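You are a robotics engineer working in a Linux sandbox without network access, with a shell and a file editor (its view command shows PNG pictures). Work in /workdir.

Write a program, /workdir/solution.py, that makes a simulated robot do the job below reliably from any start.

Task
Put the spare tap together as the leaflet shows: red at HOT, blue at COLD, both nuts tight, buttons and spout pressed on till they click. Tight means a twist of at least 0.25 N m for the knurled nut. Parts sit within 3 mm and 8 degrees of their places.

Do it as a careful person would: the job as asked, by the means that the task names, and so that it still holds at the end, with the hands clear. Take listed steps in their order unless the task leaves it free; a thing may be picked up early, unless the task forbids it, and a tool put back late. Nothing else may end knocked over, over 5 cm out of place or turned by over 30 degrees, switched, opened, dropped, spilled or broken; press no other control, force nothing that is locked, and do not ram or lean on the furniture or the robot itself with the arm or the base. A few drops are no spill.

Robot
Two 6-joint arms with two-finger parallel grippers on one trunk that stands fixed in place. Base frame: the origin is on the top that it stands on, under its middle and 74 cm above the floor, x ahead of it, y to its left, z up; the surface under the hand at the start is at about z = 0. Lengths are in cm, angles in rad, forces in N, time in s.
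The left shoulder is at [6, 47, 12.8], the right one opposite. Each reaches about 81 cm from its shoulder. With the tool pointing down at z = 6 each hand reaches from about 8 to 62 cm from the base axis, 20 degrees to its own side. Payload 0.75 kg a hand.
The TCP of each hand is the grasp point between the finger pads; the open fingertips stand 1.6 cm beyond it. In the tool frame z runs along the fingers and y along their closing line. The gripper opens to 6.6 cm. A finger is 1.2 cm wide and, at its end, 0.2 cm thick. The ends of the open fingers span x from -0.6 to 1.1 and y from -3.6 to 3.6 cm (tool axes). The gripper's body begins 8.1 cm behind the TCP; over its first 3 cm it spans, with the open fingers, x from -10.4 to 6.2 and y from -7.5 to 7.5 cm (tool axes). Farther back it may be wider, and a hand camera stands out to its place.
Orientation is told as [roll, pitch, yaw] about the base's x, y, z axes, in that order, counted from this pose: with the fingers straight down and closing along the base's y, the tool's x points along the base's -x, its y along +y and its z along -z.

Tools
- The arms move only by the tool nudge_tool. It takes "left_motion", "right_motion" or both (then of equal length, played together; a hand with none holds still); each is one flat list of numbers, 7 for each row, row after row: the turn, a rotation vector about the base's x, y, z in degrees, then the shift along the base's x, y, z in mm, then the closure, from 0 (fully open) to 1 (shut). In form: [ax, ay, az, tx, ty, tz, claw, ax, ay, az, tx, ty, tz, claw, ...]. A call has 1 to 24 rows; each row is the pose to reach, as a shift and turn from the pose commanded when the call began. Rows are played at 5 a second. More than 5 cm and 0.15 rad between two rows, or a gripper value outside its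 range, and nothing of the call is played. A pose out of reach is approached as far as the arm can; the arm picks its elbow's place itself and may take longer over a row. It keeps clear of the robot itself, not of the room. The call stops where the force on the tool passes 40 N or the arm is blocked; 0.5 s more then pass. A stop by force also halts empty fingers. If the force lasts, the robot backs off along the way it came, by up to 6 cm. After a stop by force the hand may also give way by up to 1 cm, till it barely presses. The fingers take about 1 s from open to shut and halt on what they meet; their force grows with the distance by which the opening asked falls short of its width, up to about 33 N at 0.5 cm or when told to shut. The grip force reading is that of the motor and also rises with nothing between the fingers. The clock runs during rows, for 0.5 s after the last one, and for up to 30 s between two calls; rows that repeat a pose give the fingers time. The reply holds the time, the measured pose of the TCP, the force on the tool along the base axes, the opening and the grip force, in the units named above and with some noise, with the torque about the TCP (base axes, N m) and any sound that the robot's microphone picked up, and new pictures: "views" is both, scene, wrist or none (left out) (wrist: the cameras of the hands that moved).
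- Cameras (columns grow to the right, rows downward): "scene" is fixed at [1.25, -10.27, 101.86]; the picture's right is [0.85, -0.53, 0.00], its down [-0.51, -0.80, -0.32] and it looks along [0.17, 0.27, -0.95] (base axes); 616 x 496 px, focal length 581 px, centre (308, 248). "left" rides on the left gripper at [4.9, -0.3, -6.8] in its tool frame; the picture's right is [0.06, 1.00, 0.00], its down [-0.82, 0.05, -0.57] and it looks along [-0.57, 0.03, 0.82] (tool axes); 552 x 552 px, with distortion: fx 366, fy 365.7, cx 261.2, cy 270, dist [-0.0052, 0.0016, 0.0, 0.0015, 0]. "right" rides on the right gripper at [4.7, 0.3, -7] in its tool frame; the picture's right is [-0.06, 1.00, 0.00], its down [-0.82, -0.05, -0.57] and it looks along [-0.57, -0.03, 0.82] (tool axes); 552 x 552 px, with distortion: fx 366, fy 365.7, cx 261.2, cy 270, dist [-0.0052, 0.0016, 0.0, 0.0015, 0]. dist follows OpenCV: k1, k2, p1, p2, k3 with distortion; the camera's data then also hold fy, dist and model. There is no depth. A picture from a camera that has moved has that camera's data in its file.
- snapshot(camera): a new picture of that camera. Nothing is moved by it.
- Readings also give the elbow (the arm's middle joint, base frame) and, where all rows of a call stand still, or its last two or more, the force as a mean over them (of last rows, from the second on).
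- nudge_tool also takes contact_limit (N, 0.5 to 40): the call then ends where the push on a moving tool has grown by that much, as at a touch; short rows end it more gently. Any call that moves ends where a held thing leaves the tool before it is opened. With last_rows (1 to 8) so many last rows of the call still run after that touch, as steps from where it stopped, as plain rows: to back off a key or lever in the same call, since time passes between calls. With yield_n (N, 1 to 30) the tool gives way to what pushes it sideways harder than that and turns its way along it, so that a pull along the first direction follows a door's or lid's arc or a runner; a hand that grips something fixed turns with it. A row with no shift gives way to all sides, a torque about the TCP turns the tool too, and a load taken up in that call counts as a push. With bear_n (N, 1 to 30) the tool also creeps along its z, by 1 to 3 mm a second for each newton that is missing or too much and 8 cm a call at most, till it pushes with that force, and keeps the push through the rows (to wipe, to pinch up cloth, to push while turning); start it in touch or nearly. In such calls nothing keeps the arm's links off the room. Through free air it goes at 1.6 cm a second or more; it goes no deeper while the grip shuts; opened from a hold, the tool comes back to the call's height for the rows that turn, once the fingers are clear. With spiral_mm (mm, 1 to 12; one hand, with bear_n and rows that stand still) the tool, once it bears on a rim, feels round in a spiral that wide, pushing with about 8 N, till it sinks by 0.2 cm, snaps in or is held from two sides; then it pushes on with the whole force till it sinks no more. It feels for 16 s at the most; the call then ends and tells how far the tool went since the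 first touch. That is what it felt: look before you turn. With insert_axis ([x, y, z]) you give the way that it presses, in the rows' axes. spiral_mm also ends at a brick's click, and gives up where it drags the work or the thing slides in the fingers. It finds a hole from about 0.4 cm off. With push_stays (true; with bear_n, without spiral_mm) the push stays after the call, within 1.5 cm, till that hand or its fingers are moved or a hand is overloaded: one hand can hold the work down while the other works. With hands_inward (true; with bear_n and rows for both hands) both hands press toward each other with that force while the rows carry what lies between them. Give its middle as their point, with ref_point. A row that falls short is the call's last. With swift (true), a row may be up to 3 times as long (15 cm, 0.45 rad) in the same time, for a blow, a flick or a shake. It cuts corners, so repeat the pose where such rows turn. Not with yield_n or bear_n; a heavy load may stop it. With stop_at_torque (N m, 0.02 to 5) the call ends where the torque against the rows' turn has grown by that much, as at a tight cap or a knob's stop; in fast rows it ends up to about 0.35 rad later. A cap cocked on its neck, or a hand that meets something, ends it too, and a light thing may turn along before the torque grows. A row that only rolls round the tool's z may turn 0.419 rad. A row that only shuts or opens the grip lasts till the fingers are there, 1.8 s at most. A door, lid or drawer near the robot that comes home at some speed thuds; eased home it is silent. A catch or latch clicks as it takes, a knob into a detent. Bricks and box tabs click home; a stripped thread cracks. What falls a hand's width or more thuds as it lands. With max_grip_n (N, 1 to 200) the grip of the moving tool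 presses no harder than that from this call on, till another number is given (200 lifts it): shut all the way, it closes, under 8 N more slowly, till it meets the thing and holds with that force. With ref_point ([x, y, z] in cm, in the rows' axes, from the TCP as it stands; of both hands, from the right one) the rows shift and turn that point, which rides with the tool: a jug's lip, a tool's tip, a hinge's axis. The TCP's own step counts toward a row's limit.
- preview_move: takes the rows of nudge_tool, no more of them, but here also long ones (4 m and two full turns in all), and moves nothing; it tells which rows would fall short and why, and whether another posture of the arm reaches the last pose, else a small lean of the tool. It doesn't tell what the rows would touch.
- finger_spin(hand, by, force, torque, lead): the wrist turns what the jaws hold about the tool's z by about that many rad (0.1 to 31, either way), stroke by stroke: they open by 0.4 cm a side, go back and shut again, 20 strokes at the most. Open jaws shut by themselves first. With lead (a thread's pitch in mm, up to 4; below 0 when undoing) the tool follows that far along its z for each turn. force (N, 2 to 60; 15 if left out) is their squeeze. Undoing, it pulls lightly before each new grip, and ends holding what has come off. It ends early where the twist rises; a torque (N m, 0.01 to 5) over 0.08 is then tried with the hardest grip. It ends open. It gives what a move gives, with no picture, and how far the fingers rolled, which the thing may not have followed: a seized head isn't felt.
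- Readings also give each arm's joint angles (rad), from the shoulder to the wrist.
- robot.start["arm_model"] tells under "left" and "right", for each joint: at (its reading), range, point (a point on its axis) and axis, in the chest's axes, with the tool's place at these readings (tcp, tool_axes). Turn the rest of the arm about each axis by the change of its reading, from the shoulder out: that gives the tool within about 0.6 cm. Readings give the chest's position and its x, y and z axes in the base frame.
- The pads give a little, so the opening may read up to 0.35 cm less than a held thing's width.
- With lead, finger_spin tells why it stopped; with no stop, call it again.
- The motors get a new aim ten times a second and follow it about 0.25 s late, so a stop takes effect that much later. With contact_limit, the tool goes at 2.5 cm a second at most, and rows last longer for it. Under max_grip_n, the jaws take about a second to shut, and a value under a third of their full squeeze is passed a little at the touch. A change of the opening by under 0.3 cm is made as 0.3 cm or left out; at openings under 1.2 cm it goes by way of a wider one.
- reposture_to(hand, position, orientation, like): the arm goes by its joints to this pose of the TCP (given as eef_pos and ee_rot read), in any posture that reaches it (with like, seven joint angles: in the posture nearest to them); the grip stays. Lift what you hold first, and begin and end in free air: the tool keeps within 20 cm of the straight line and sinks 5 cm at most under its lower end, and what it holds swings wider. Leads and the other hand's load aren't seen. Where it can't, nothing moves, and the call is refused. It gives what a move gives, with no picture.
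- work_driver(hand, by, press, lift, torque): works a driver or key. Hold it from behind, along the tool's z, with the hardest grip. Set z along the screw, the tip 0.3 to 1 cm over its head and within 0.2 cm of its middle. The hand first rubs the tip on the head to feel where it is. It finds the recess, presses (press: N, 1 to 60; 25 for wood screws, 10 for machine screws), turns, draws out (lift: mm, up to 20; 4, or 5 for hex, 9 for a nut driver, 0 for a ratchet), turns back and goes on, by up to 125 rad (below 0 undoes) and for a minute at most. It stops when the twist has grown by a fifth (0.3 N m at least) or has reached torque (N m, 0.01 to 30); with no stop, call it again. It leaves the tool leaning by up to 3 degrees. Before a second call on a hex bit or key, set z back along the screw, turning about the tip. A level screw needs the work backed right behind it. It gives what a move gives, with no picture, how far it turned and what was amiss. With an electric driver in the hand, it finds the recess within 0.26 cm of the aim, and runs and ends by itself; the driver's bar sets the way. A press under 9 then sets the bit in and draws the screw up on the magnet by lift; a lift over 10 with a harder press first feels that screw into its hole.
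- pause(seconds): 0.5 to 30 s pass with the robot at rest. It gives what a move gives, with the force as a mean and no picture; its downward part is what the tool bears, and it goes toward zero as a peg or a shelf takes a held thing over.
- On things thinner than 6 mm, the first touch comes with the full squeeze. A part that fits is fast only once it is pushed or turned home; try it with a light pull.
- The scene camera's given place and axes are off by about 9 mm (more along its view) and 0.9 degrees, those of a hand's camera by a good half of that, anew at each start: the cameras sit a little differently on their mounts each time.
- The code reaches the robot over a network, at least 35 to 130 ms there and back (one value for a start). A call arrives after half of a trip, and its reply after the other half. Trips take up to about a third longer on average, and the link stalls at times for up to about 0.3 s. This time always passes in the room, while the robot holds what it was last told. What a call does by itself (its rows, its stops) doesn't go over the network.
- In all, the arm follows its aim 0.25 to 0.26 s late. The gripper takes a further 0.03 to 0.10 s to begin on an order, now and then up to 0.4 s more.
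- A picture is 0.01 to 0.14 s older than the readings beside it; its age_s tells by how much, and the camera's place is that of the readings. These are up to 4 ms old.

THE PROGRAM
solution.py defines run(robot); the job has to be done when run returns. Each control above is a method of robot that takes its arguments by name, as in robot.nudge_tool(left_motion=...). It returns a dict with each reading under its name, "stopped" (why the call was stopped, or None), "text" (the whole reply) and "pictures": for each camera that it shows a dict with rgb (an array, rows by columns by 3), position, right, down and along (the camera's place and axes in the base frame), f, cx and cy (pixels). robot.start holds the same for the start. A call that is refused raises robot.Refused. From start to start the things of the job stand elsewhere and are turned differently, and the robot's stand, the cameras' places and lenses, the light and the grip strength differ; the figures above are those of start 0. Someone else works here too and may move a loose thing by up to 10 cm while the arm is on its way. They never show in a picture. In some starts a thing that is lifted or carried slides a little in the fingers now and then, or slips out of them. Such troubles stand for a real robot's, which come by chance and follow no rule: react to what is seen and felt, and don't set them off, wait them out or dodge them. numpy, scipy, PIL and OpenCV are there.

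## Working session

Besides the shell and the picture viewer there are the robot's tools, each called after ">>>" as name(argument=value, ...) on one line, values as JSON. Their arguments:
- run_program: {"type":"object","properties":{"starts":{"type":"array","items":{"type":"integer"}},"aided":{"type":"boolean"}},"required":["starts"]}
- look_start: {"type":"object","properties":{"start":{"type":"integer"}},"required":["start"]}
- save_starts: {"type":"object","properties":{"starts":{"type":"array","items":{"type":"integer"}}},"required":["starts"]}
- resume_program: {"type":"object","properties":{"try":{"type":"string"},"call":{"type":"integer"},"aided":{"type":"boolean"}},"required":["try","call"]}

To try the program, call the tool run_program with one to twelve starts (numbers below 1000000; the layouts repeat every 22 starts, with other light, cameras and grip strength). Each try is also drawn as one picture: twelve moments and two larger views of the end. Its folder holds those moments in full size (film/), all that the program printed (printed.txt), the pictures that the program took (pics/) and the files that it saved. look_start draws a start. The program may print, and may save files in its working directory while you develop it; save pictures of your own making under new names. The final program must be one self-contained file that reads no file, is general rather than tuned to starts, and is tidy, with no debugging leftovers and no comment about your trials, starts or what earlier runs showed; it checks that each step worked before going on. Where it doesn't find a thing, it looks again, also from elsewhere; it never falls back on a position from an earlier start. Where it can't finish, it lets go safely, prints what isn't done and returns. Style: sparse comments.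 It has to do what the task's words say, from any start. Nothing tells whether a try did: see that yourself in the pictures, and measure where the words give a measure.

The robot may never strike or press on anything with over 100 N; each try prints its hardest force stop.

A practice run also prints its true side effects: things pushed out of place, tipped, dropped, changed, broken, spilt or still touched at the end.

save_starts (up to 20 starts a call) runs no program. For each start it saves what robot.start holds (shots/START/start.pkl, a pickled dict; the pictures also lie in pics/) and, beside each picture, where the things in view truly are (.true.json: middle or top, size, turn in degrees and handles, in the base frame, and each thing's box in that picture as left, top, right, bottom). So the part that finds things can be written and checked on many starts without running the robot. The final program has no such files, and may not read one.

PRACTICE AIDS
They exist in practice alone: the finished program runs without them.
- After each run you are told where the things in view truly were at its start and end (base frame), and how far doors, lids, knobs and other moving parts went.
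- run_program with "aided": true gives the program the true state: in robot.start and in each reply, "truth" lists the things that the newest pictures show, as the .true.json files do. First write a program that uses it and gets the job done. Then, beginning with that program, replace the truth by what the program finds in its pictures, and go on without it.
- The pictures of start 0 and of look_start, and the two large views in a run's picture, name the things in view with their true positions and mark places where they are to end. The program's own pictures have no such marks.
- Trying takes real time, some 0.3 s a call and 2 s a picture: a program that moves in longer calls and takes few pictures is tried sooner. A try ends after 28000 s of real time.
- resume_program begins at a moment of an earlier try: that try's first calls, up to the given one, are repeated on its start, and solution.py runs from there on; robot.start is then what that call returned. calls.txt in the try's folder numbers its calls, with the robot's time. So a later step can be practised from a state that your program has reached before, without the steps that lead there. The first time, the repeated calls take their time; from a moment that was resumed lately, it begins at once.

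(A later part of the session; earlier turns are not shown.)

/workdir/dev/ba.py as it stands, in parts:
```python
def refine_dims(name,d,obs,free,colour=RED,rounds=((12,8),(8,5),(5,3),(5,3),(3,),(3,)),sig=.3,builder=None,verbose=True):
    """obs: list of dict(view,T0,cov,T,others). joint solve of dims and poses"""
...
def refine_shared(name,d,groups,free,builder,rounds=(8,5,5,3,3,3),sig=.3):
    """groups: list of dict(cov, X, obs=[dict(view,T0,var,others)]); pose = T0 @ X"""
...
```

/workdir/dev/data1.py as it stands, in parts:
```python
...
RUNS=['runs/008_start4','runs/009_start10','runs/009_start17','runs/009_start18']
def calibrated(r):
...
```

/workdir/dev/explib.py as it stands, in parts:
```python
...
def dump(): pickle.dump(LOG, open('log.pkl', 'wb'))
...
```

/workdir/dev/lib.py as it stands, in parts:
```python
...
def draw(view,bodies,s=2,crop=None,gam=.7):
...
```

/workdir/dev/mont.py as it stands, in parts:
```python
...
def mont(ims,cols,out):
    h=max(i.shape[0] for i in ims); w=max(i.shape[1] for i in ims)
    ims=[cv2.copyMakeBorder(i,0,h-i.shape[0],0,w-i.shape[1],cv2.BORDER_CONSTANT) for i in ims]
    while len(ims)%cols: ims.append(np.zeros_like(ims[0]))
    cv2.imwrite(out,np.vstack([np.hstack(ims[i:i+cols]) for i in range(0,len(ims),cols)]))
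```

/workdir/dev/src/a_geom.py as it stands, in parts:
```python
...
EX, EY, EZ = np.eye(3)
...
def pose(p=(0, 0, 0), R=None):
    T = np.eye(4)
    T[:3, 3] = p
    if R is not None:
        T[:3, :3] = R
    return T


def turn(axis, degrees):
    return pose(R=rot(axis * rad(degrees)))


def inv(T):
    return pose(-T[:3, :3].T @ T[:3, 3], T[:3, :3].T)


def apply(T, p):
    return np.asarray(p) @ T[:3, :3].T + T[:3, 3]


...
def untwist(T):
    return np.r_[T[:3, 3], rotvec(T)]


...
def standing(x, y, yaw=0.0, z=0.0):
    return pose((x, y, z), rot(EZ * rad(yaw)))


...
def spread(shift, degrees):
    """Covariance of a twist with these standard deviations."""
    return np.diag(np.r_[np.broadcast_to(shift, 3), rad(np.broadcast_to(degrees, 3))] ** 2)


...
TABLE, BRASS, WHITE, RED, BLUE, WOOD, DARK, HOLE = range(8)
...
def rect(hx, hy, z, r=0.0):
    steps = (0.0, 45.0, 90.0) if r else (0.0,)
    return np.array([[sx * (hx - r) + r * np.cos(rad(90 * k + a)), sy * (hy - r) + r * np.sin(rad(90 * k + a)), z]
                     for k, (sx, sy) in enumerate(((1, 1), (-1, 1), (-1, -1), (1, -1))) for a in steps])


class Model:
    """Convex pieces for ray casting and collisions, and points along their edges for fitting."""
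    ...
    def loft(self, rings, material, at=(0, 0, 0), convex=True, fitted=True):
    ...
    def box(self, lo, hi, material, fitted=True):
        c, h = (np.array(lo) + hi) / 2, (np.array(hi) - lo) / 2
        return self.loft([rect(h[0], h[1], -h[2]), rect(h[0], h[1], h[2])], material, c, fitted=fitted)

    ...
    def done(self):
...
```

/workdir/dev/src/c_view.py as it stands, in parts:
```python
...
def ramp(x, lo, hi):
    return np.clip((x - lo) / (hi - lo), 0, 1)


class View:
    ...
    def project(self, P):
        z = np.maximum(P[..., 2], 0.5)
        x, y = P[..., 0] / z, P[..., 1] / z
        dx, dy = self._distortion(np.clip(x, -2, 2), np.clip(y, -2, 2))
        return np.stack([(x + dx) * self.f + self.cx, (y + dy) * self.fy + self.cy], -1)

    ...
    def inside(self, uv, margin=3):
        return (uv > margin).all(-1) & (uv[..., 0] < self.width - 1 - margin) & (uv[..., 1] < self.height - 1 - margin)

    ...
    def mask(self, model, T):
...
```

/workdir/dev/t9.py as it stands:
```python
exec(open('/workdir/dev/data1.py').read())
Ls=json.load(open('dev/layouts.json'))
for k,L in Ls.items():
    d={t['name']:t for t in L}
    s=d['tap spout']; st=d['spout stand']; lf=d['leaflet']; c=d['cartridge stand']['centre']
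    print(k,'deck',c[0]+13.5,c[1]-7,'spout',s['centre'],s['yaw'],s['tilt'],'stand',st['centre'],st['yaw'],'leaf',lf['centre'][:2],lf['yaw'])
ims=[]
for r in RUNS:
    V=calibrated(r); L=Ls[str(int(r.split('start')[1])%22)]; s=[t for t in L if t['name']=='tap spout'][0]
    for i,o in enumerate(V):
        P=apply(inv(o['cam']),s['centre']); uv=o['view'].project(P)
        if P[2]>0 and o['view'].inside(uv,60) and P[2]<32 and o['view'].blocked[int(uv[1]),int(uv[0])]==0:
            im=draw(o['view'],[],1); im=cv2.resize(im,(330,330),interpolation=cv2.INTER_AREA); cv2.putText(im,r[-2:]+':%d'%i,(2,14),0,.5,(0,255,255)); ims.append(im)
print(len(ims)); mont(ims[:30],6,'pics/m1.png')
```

View /workdir/pics/m1.png

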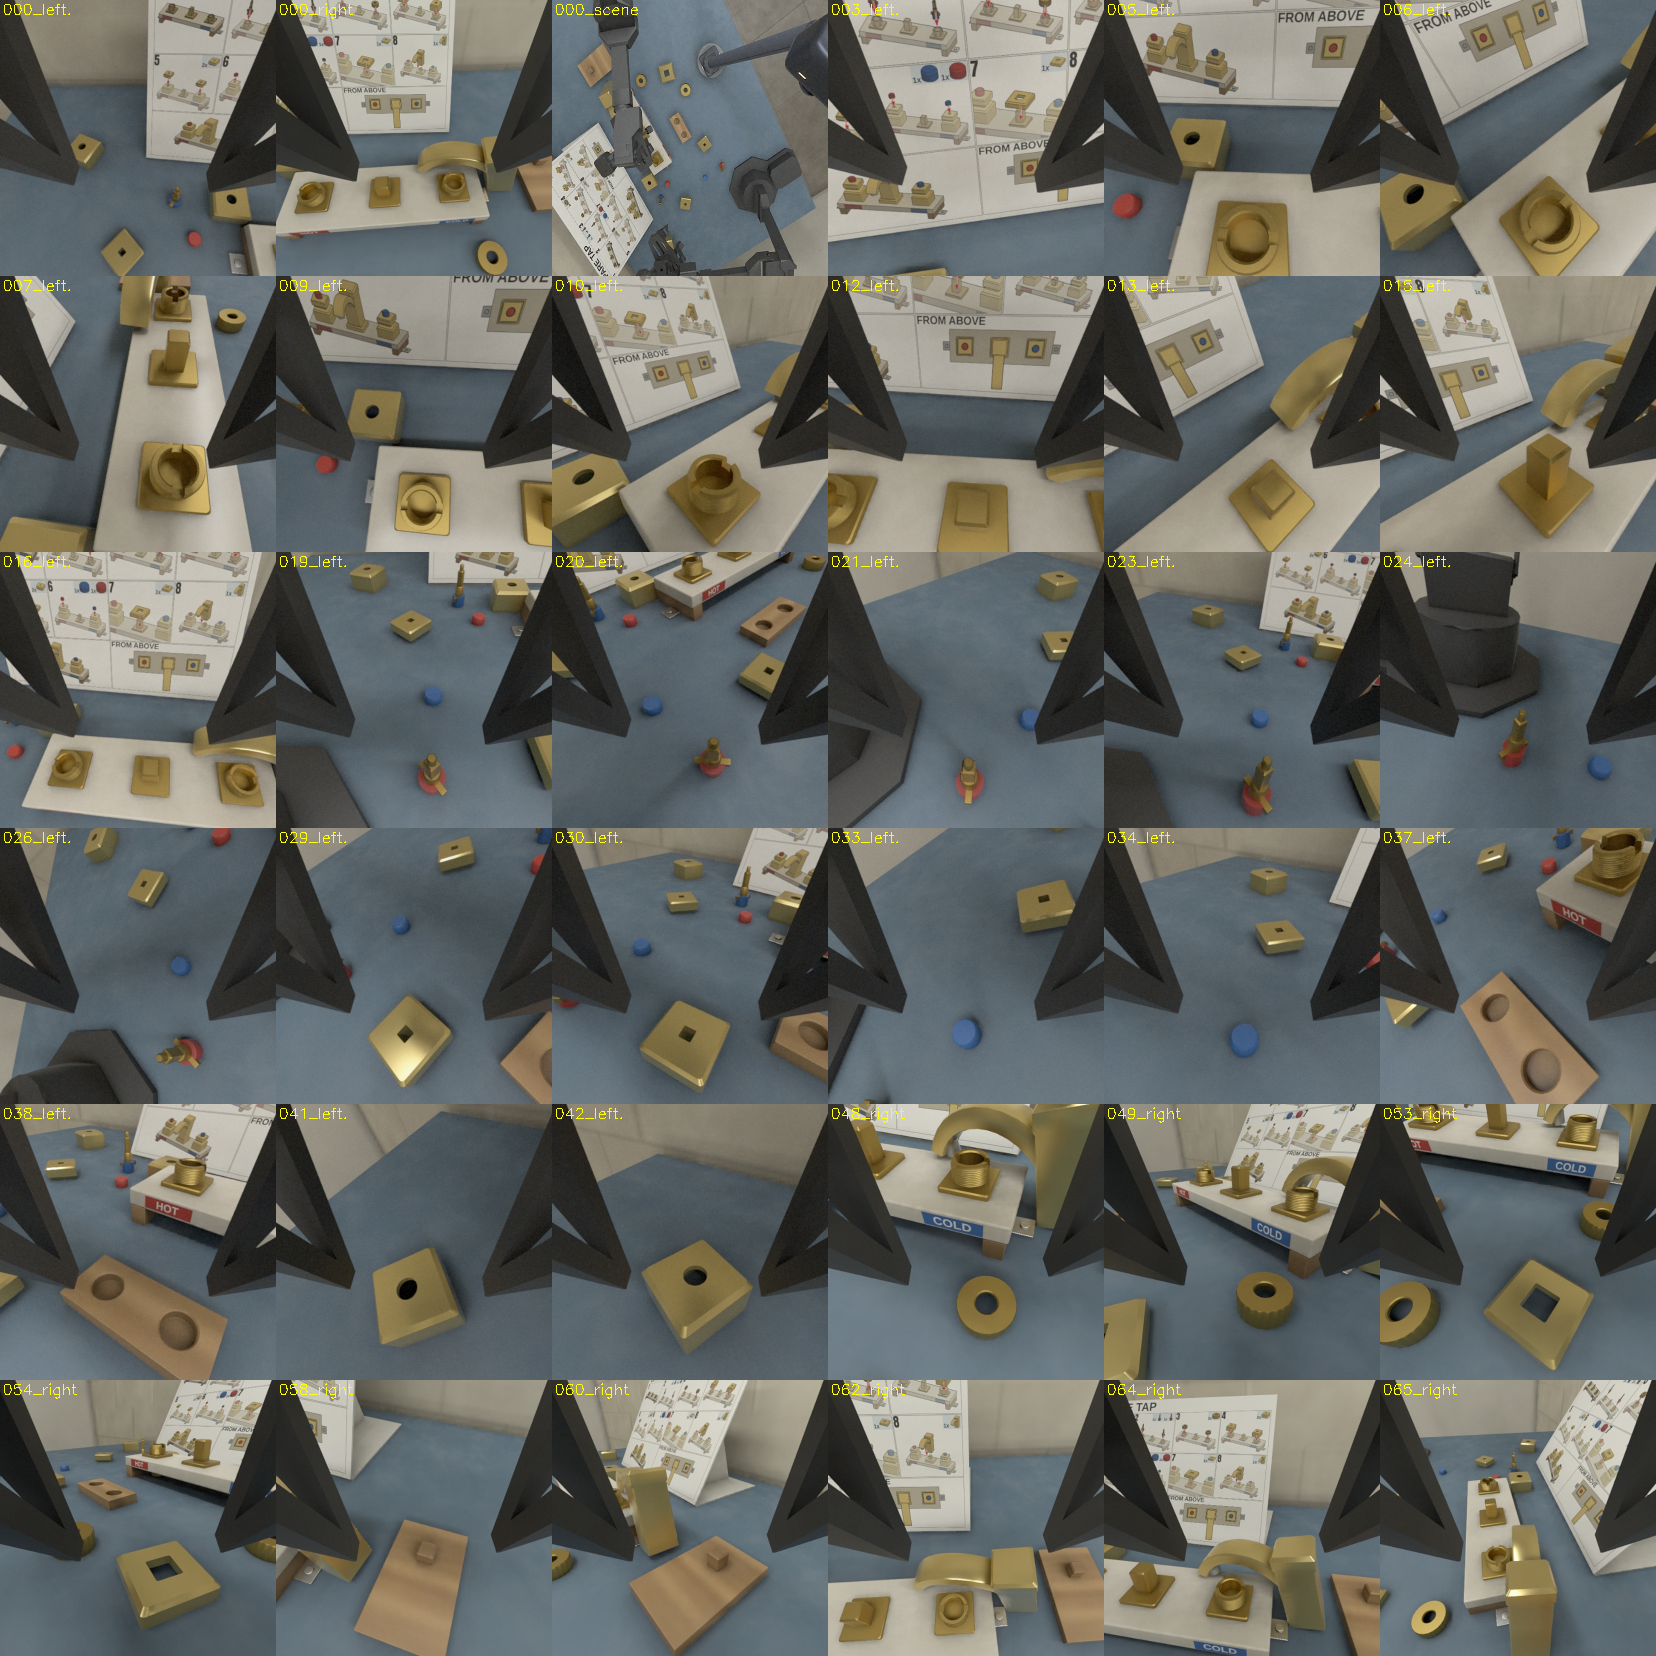

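```bash
cd /workdir; sed -i "s/c=d\['cartridge stand'\]\['centre'\]/c=d.get('cartridge stand',{'centre':[-99,-99]})['centre']/; s/s=d\['tap spout'\]; st=d\['spout stand'\]/E=dict(centre=0,yaw=0,tilt=0); s=d.get('tap spout',E); st=d.get('spout stand',E)/" dev/t9.py; python dev/t9.py
```

```text
0 deck 35.0 5.0 spout [38.2, -7.7, 4.3] 172.0 16 stand [37.7, -22.0, 1.7] -90.0 leaf [59.6, 13.2] -93.0
1 deck 40.0 0.0 spout [51.1, -27.2, 3.0] -135.0 102 stand [42.9, -32.5, 1.7] -70.0 leaf [65.6, 5.6] -88.0
2 deck -85.5 -106 spout [30.7, -45.8, 2.6] -102.0 89 stand [35.5, -37.4, 1.7] -87.0 leaf [58.6, -17.1] -84.0
3 deck 40.0 0.0 spout [23.8, -34.7, 2.1] 72.0 89 stand [28.5, -26.3, 1.7] -66.0 leaf [65.5, 2.1] -88.0
4 deck 35.0 0.0 spout [29.1, -29.0, 2.1] 59.0 89 stand [37.7, -27.0, 1.7] -90.0 leaf [60.0, -0.5] -94.0
5 deck 35.0 5.0 spout [27.8, -34.7, 2.1] 91.0 89 stand [37.7, -22.0, 1.7] -90.0 leaf [60.4, 6.0] -87.0
6 deck 30.0 10.0 spout [25.6, -21.8, 2.1] 83.0 89 stand [32.8, -17.0, 1.7] -90.0 leaf [55.3, 10.4] -93.0
7 deck 30.0 0.0 spout [27.6, -35.9, 2.8] -78.0 89 stand [28.7, -29.0, 1.7] -76.0 leaf [54.1, 1.1] -85.0
8 deck 35.0 -10.0 spout [38.7, -41.0, 3.1] -168.0 89 stand [46.0, -42.5, 1.7] -103.0 leaf [58.5, -3.4] -91.0
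9 deck 40.0 10.0 spout [45.0, -12.3, 2.6] 20.0 89 stand [42.7, -17.0, 1.7] -90.0 leaf [65.4, 21.2] -91.0
10 deck 30.0 -5.0 spout [28.3, -42.2, 2.1] 102.0 89 stand [28.9, -33.8, 1.7] -95.0 leaf [55.7, -0.7] -90.0
11 deck 35.0 -5.0 spout [32.7, -39.9, 2.1] 126.0 89 stand [32.4, -33.5, 1.7] -115.0 leaf [59.2, 5.4] -94.0
12 deck 40.0 10.0 spout [41.5, -26.5, 2.7] -127.0 89 stand [48.4, -20.9, 1.7] -102.0 leaf [65.5, 16.2] -89.0
13 deck 35.0 5.0 spout [40.4, -31.8, 2.1] -159.0 89 stand [37.8, -21.7, 1.7] -91.0 leaf [60.6, 10.0] -92.0
14 deck 35.0 5.0 spout [30.1, -8.5, 2.1] 93.0 89 stand [37.7, -22.0, 1.7] -90.0 leaf [56.5, 15.1] -99.0
15 deck 40.0 5.0 spout [47.1, -23.2, 6.5] -119.0 4 stand [49.7, -24.8, 1.7] -119.0 leaf [64.6, 5.4] -91.0
16 deck 40.0 -5.0 spout [43.8, -28.1, 2.8] 58.0 89 stand [42.8, -32.0, 1.7] -90.0 leaf [64.5, -6.9] -90.0
17 deck 35.0 -5.0 spout [23.6, -34.7, 2.1] 15.0 89 stand [33.8, -35.4, 1.7] -93.0 leaf [61.5, -8.6] -90.0
18 deck 35.0 -5.0 spout [43.2, -40.2, 2.1] 101.0 89 stand [45.8, -33.4, 1.7] -108.0 leaf [59.5, 6.2] -91.0
19 deck 40.0 5.0 spout [31.6, -32.7, 2.1] 128.0 89 stand [27.6, -25.8, 1.7] -78.0 leaf [63.7, -0.6] -89.0
20 deck 40.0 10.0 spout [36.3, -22.6, 2.1] 116.0 89 stand [42.8, -17.0, 1.7] -90.0 leaf [65.4, 10.6] -90.0
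21 deck 30.0 0.0 spout [38.3, -36.1, 2.7] -62.0 84 stand [31.3, -31.7, 1.7] -63.0 leaf [54.2, 7.0] -89.0
30
```

View /workdir/pics/m1.png

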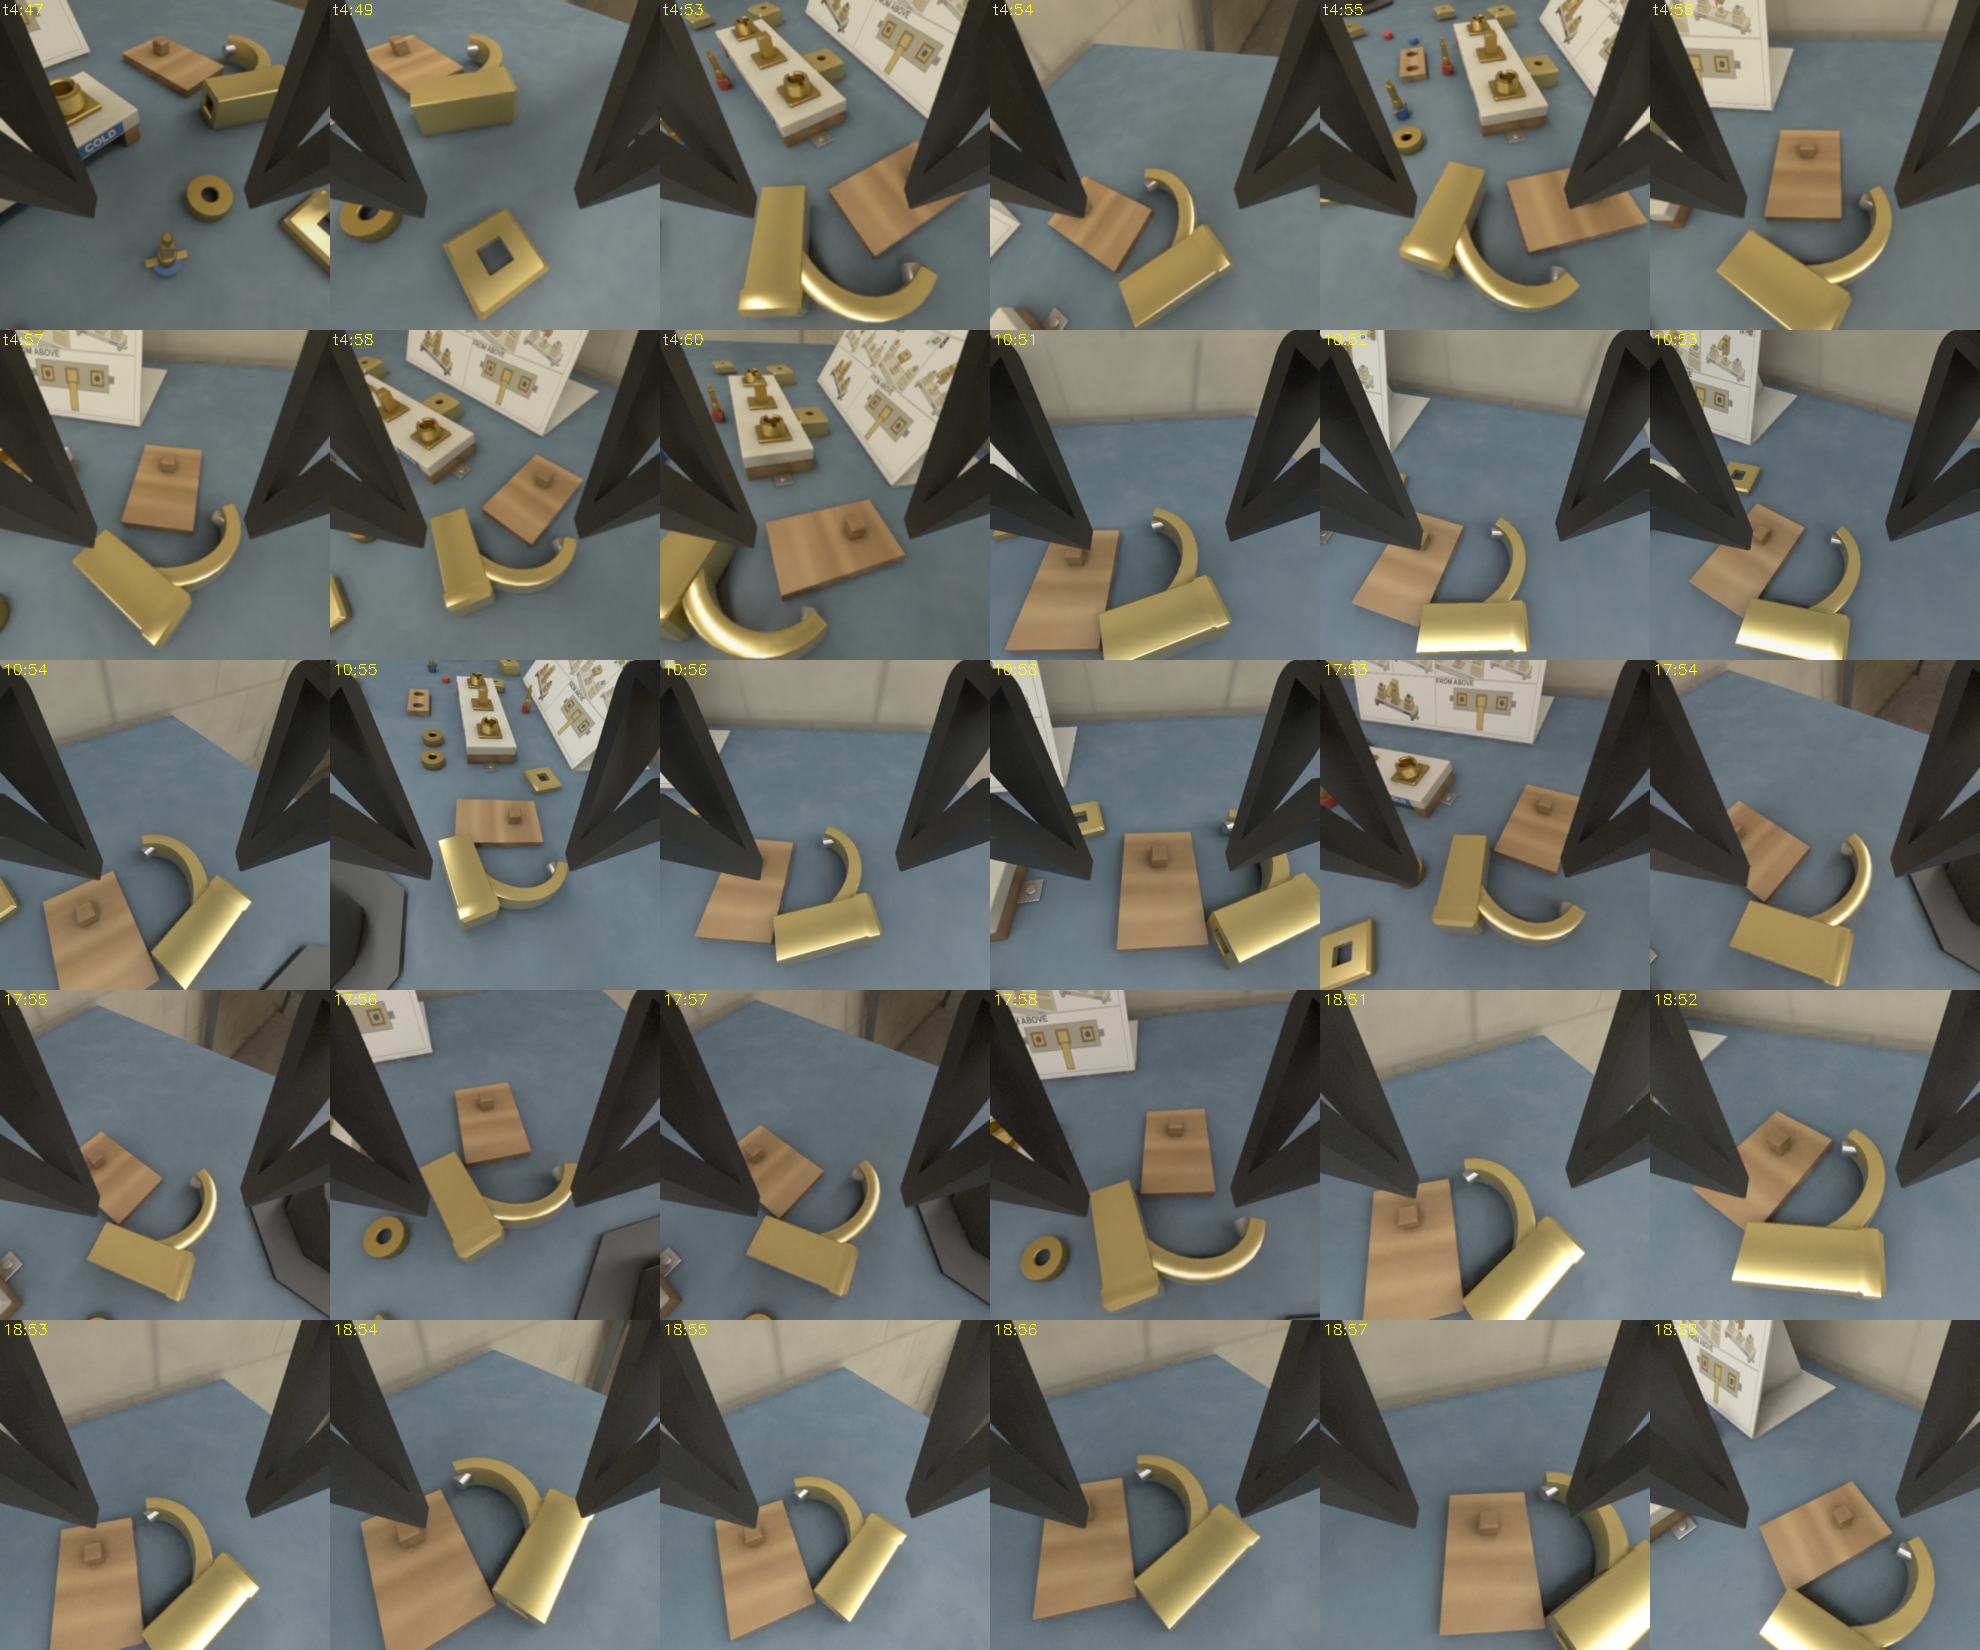

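```bash
cd /workdir; cat > dev/fit_spout.py <<'E'
exec(open('/workdir/dev/data1.py').read())
Ls=json.load(open('dev/layouts.json'))
D=dict(ch=2.0,cr=.2,kh=2.2,k0=9.2,H=10.7,kc=.3,kz=.3,kr=.25,w0=1.5,w1=1.5,c=.2,tx=-12.2,tz=7.9,ux=-11.3,uz=7.1,
  o0=9.0,o1=9.9,o2=10.35,o3=10.25,o4=9.7,o5=8.9,i0=6.3,i1=7.8,i2=8.6,i3=8.85,i4=8.5,i5=7.9)
XO=[-1.9,-3.7,-5.6,-7.6,-9.5,-11.0]; XI=[-1.9,-3.8,-5.6,-7.4,-9.0,-10.3]
def bs(name,d,var=None):
    g=type('d',(),d); m=Model(.25)
    m.loft([rect(g.ch,g.ch,0,g.cr),rect(g.ch,g.ch,g.k0+.2,g.cr)],BRASS)
    m.loft([rect(g.kh,g.kh,g.k0,g.kr),rect(g.kh,g.kh,g.H-g.kz,g.kr),rect(g.kh-g.kc,g.kh-g.kc,g.H,.1)],BRASS)
    rings=[]
    for k in range(7):
        o=np.array([XO[k],0,d['o%d'%k]] if k<6 else [g.tx,0,g.tz]); i=np.array([XI[k],0,d['i%d'%k]] if k<6 else [g.ux,0,g.uz]); w=g.w0+(g.w1-g.w0)*k/6
        rings.append([o+EY*w,o-EY*w,i-EY*w,i+EY*w])
    m.loft(rings,BRASS,convex=False)
    return m.done()
def brass(v):
    h=v.red-.3*v.yellow; return ramp(v.yellow,.4,.58)*ramp(h,.17,.12)
if __name__=='__main__':
    m=bs('',D); groups=[]
    for r in RUNS:
        V=calibrated(r); L=Ls[str(int(r.split('start')[1])%22)]; s=[t for t in L if t['name']=='tap spout'][0]; obs=[]
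        for i,o in enumerate(V):
            P=apply(inv(o['cam']),s['centre']); uv=o['view'].project(P)
            if P[2]>0 and o['view'].inside(uv,60) and P[2]<32 and o['view'].blocked[int(uv[1]),int(uv[0])]==0: obs.append(o)
        best=None; b=brass(obs[-3]['view'])
        for yaw in range(0,360,4):
            for sd in (90,-90):
                T=pose(s['centre'])@turn(EZ,yaw)@turn(EX,sd)@pose(-m.centre); k=obs[-3]['view'].mask(m,inv(obs[-3]['cam'])@T); sc=((2*b-1)*k).sum()
                if best is None or sc>best[0]: best=(sc,T,yaw,sd)
        print(r,best[2:],s['yaw'])
        ob=[]
        for o in obs:
            T0=inv(o['cam'])@best[1]; ob.append(dict(view=o['view'],T0=T0,var=None))
        groups.append(dict(cov=spread([.5,.15,.5],[2,5,2]),X=np.eye(4),obs=ob))
    free=[k for k in D if k not in('c','cr','kr','H')]
    d=refine_shared('spout',D,groups,free,bs,rounds=(14,12,8,8,5,5,5,3,3,3))
    for g in groups: print(untwist(g['X']))
    obs=[dict(view=o['view'],T0=o['T'],cov=spread(.06,.2),var=None) for g in groups for o in g['obs']]
    d=refine_dims('spout',d,obs,free,builder=bs,rounds=((5,3),(3,),(3,),(3,)))
    m=bs('',d); pickle.dump((d,[(o['T']) for o in obs]),open('dev/spout.pkl','wb'))
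    mont([draw(o['view'],[(m,o['T'])],2,640) for o in obs[2::5]],3,'pics/m1.png')
E
python dev/fit_spout.py
```

```text
runs/008_start4 (148, -90) 59.0
runs/009_start10 (192, -90) 102.0
runs/009_start17 (104, -90) 15.0
runs/009_start18 (192, -90) 101.0
spout ch=2.029(0.002) kh=2.170(0.005) k0=8.978(0.018) kc=1.682(0.030) kz=0.984(0.010) w0=1.408(0.019) w1=1.509(0.013) tx=-12.144(0.012) tz=7.903(0.014) ux=-11.120(0.016) uz=7.200(0.012) o0=8.262(0.023) o1=9.593(0.011) o2=10.398(0.009) o3=10.601(0.010) o4=10.177(0.011) o5=9.256(0.013) i0=5.599(0.018) i1=7.751(0.011) i2=8.793(0.010) i3=9.148(0.010) i4=8.891(0.012) i5=8.134(0.016) err [0.401 1.381]
[ 0.216  0.029  0.226  0.009 -0.032  0.004]
[ 0.098  0.157  0.1    0.017 -0.006  0.006]
[ 0.11   0.03   0.21  -0.002 -0.03   0.008]
[ 0.111 -0.068 -0.039  0.013  0.01  -0.001]
spout ch=2.026(0.002) kh=2.173(0.004) k0=8.979(0.017) kc=1.715(0.031) kz=0.981(0.010) w0=1.396(0.018) w1=1.517(0.012) tx=-12.149(0.013) tz=7.903(0.012) ux=-11.111(0.017) uz=7.210(0.011) o0=8.259(0.021) o1=9.611(0.010) o2=10.412(0.009) o3=10.624(0.010) o4=10.198(0.012) o5=9.258(0.015) i0=5.596(0.018) i1=7.755(0.010) i2=8.795(0.010) i3=9.160(0.010) i4=8.897(0.012) i5=8.143(0.017) q [0.64 0.66 0.7  0.81]
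```

View /workdir/pics/m1.png

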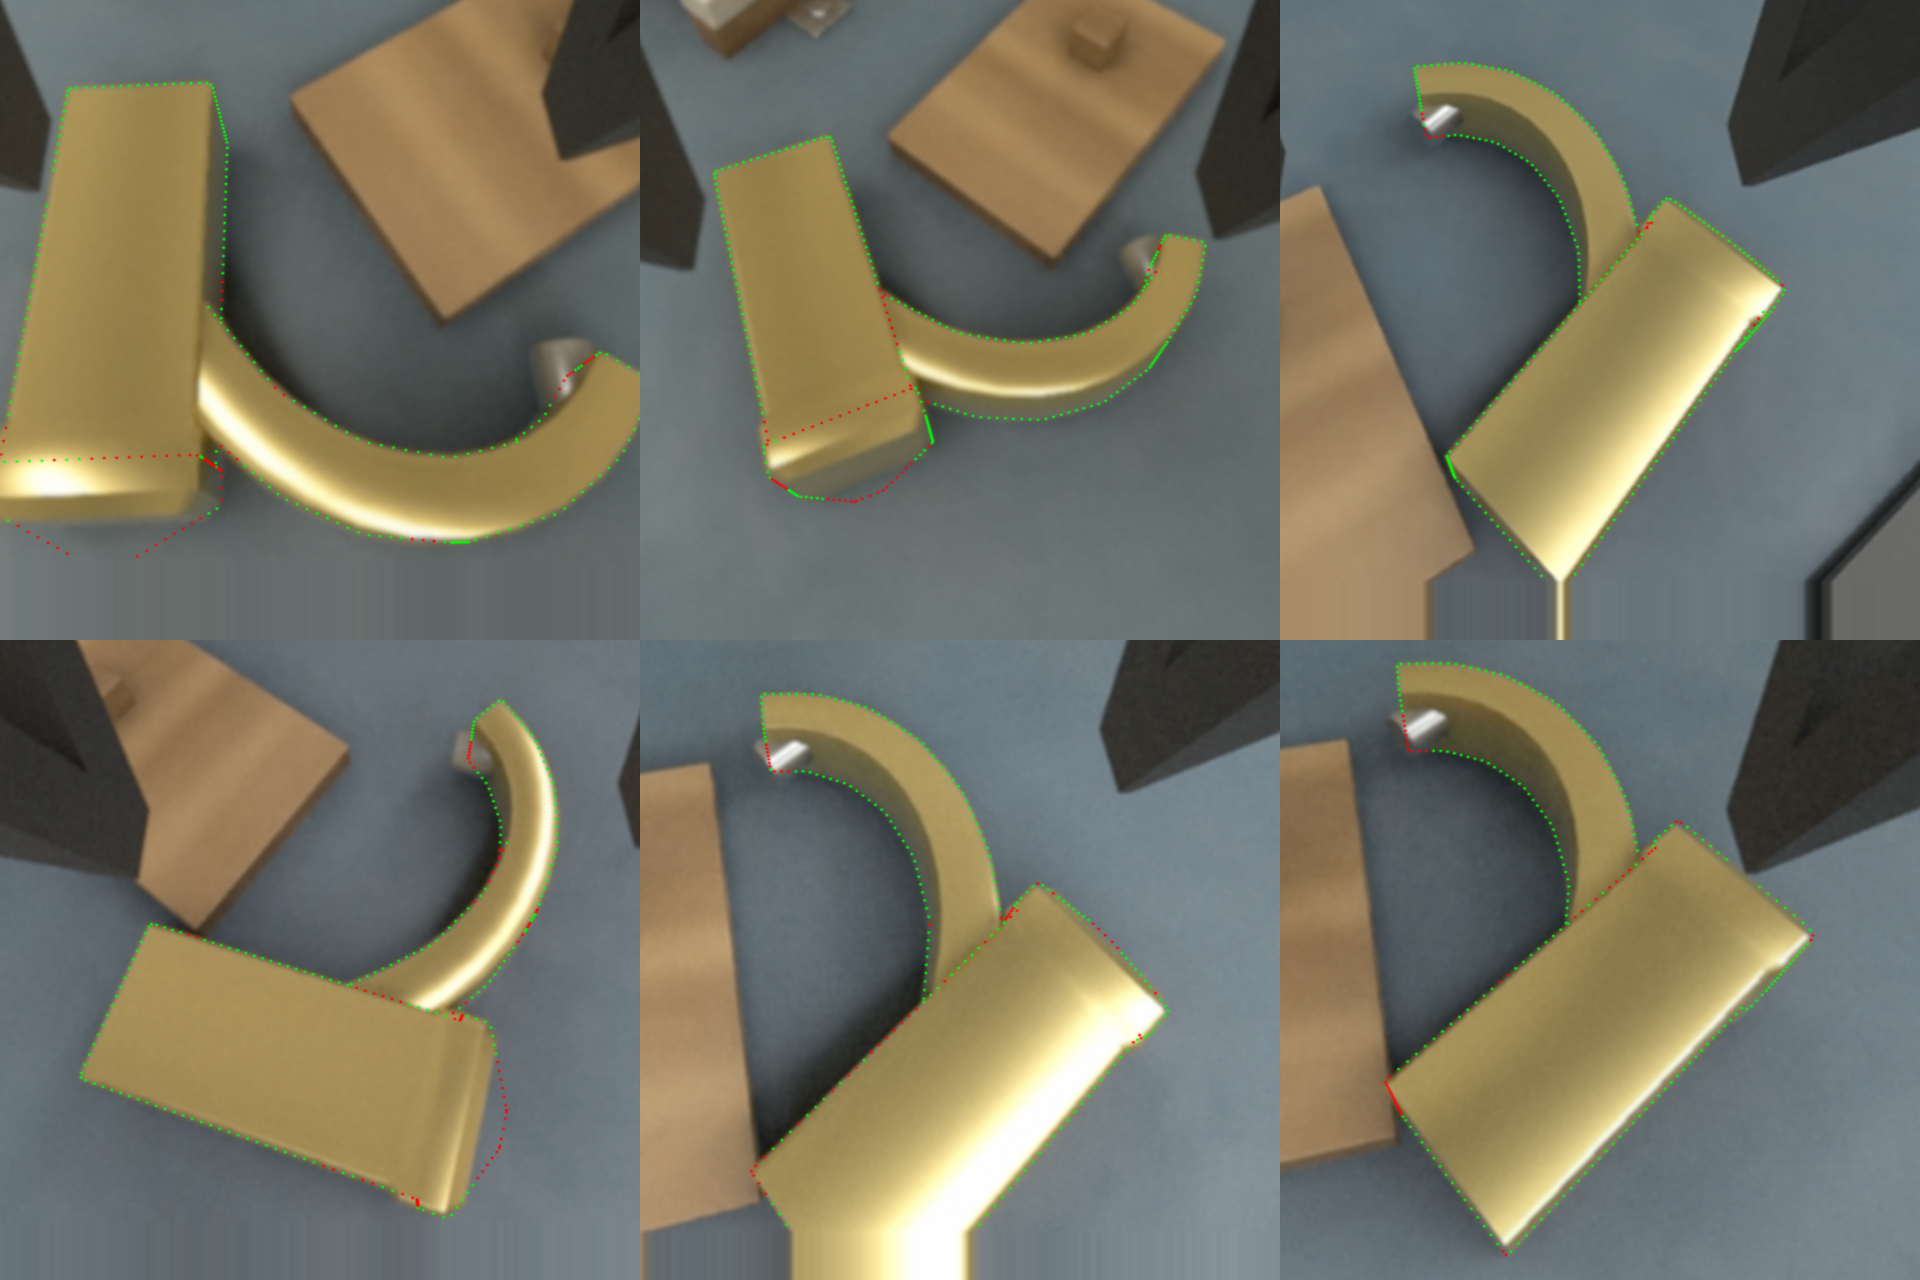

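```bash
cd /workdir; python - <<'E'
s=open('dev/fit_spout.py').read()
s=s.replace("k0=9.2,H=10.7,kc=.3,kz=.3","k0=9.0,H=10.0,kc=.25,kz=.3").replace("o0=9.0,o1=9.9,o2=10.35,o3=10.25,o4=9.7,o5=8.9,i0=6.3,i1=7.8,i2=8.6,i3=8.85,i4=8.5,i5=7.9","o0=8.26,o1=9.6,o2=10.4,o3=10.6,o4=10.2,o5=9.26,i0=5.6,i1=7.75,i2=8.8,i3=9.15,i4=8.9,i5=8.14").replace("('c','cr','kr','H')","('c','cr','kr','kz')")
open('dev/fit_spout.py','w').write(s)
E
python dev/fit_spout.py | tail -6
cat > dev/fit_stands.py <<'E'
exec(open('/workdir/dev/data1.py').read())
Ls=json.load(open('dev/layouts.json'))
DD={'spout stand':dict(hx=4,hy=6.25,H=1.2,py=3.25,ph=.85,pt=3.3),'cartridge stand':dict(hx=5,hy=2.2,H=1.4),'leaflet':dict(hx=21,y0=-9.6,y1=2.5,z1=26.4,z0=.1,y2=9.6)}
def bs(name,d,var=None):
    g=type('d',(),d); m=Model(.3 if name!='leaflet' else .8)
    if name=='leaflet':
        m.loft([[[x,g.y0,g.z0],[x,g.y0+.3,g.z0],[x,g.y1+.3,g.z1],[x,g.y1,g.z1]] for x in(-g.hx,g.hx)],WHITE); return m.done()
    m.box((-g.hx,-g.hy,0),(g.hx,g.hy,g.H),WOOD)
    if 'py' in d: m.box((-g.ph,g.py-g.ph,g.H),(g.ph,g.py+g.ph,g.pt),WOOD)
    return m.done()
VV={r:calibrated(r) for r in RUNS}; ims=[]
for name,D in DD.items():
    groups=[]
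    for r,V in VV.items():
        L=Ls[str(int(r.split('start')[1])%22)]; s=[t for t in L if t['name']==name][0]; obs=[]
        for i,o in enumerate(V):
            P=apply(inv(o['cam']),s['centre']); uv=o['view'].project(P)
            if (P[2]>0 and o['view'].inside(uv,60) and P[2]<32 and o['view'].blocked[int(uv[1]),int(uv[0])]==0) or (name=='leaflet' and i%3==0 and P[2]>10):
                obs.append(dict(view=o['view'],T0=inv(o['cam'])@standing(*s['centre'][:2],s['yaw']),var=None))
        groups.append(dict(cov=spread([.1,.1,.03],[.3,.3,1]),X=np.eye(4),obs=obs))
    d=refine_shared(name,D,groups,[k for k in D if k!='y2'],bs,rounds=(14,12,8,8,5,5,5,3,3,3),sig=1)
    m=bs(name,d); obs=[o for g in groups for o in g['obs']]
    ims+=[draw(o['view'],[(m,o['T'])],1) for o in obs[1::len(obs)//4]][:4]
mont(ims,4,'pics/m1.png')
E
python dev/fit_stands.py
```

```text
spout ch=2.028(0.002) kh=2.171(0.004) k0=8.856(0.020) H=9.999(0.006) kc=0.368(0.016) w0=1.410(0.019) w1=1.504(0.013) tx=-12.145(0.012) tz=7.910(0.013) ux=-11.119(0.016) uz=7.206(0.012) o0=8.258(0.023) o1=9.597(0.011) o2=10.404(0.009) o3=10.608(0.010) o4=10.192(0.011) o5=9.257(0.013) i0=5.592(0.018) i1=7.759(0.011) i2=8.804(0.010) i3=9.161(0.010) i4=8.901(0.012) i5=8.135(0.016) err [0.37  1.239]
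[ 0.216  0.032  0.168  0.008 -0.032  0.005]
[ 0.106  0.075  0.048  0.01  -0.007  0.005]
[ 0.113  0.056  0.169  0.007 -0.03   0.004]
[ 0.123 -0.046 -0.091  0.012  0.009  0.004]
spout ch=2.023(0.002) kh=2.172(0.004) k0=8.852(0.020) H=10.000(0.007) kc=0.349(0.016) w0=1.399(0.018) w1=1.512(0.012) tx=-12.147(0.013) tz=7.906(0.012) ux=-11.106(0.017) uz=7.213(0.011) o0=8.260(0.021) o1=9.614(0.010) o2=10.415(0.009) o3=10.629(0.010) o4=10.207(0.012) o5=9.259(0.015) i0=5.596(0.018) i1=7.762(0.010) i2=8.803(0.010) i3=9.167(0.010) i4=8.901(0.012) i5=8.139(0.017) q [0.66 0.72 0.75 0.89]
spout stand hx=3.980(0.003) hy=6.229(0.005) H=1.359(0.013) py=3.334(0.046) ph=0.795(0.020) pt=3.354(0.052) err [0.309 1.005]
cartridge stand hx=4.994(0.003) hy=2.188(0.002) H=1.350(0.011) err [0.517 1.81 ]
leaflet hx=21.135(0.010) y0=-9.410(0.051) y1=4.401(0.130) z1=26.169(0.086) z0=0.339(0.031) err [0.585 1.828]
```

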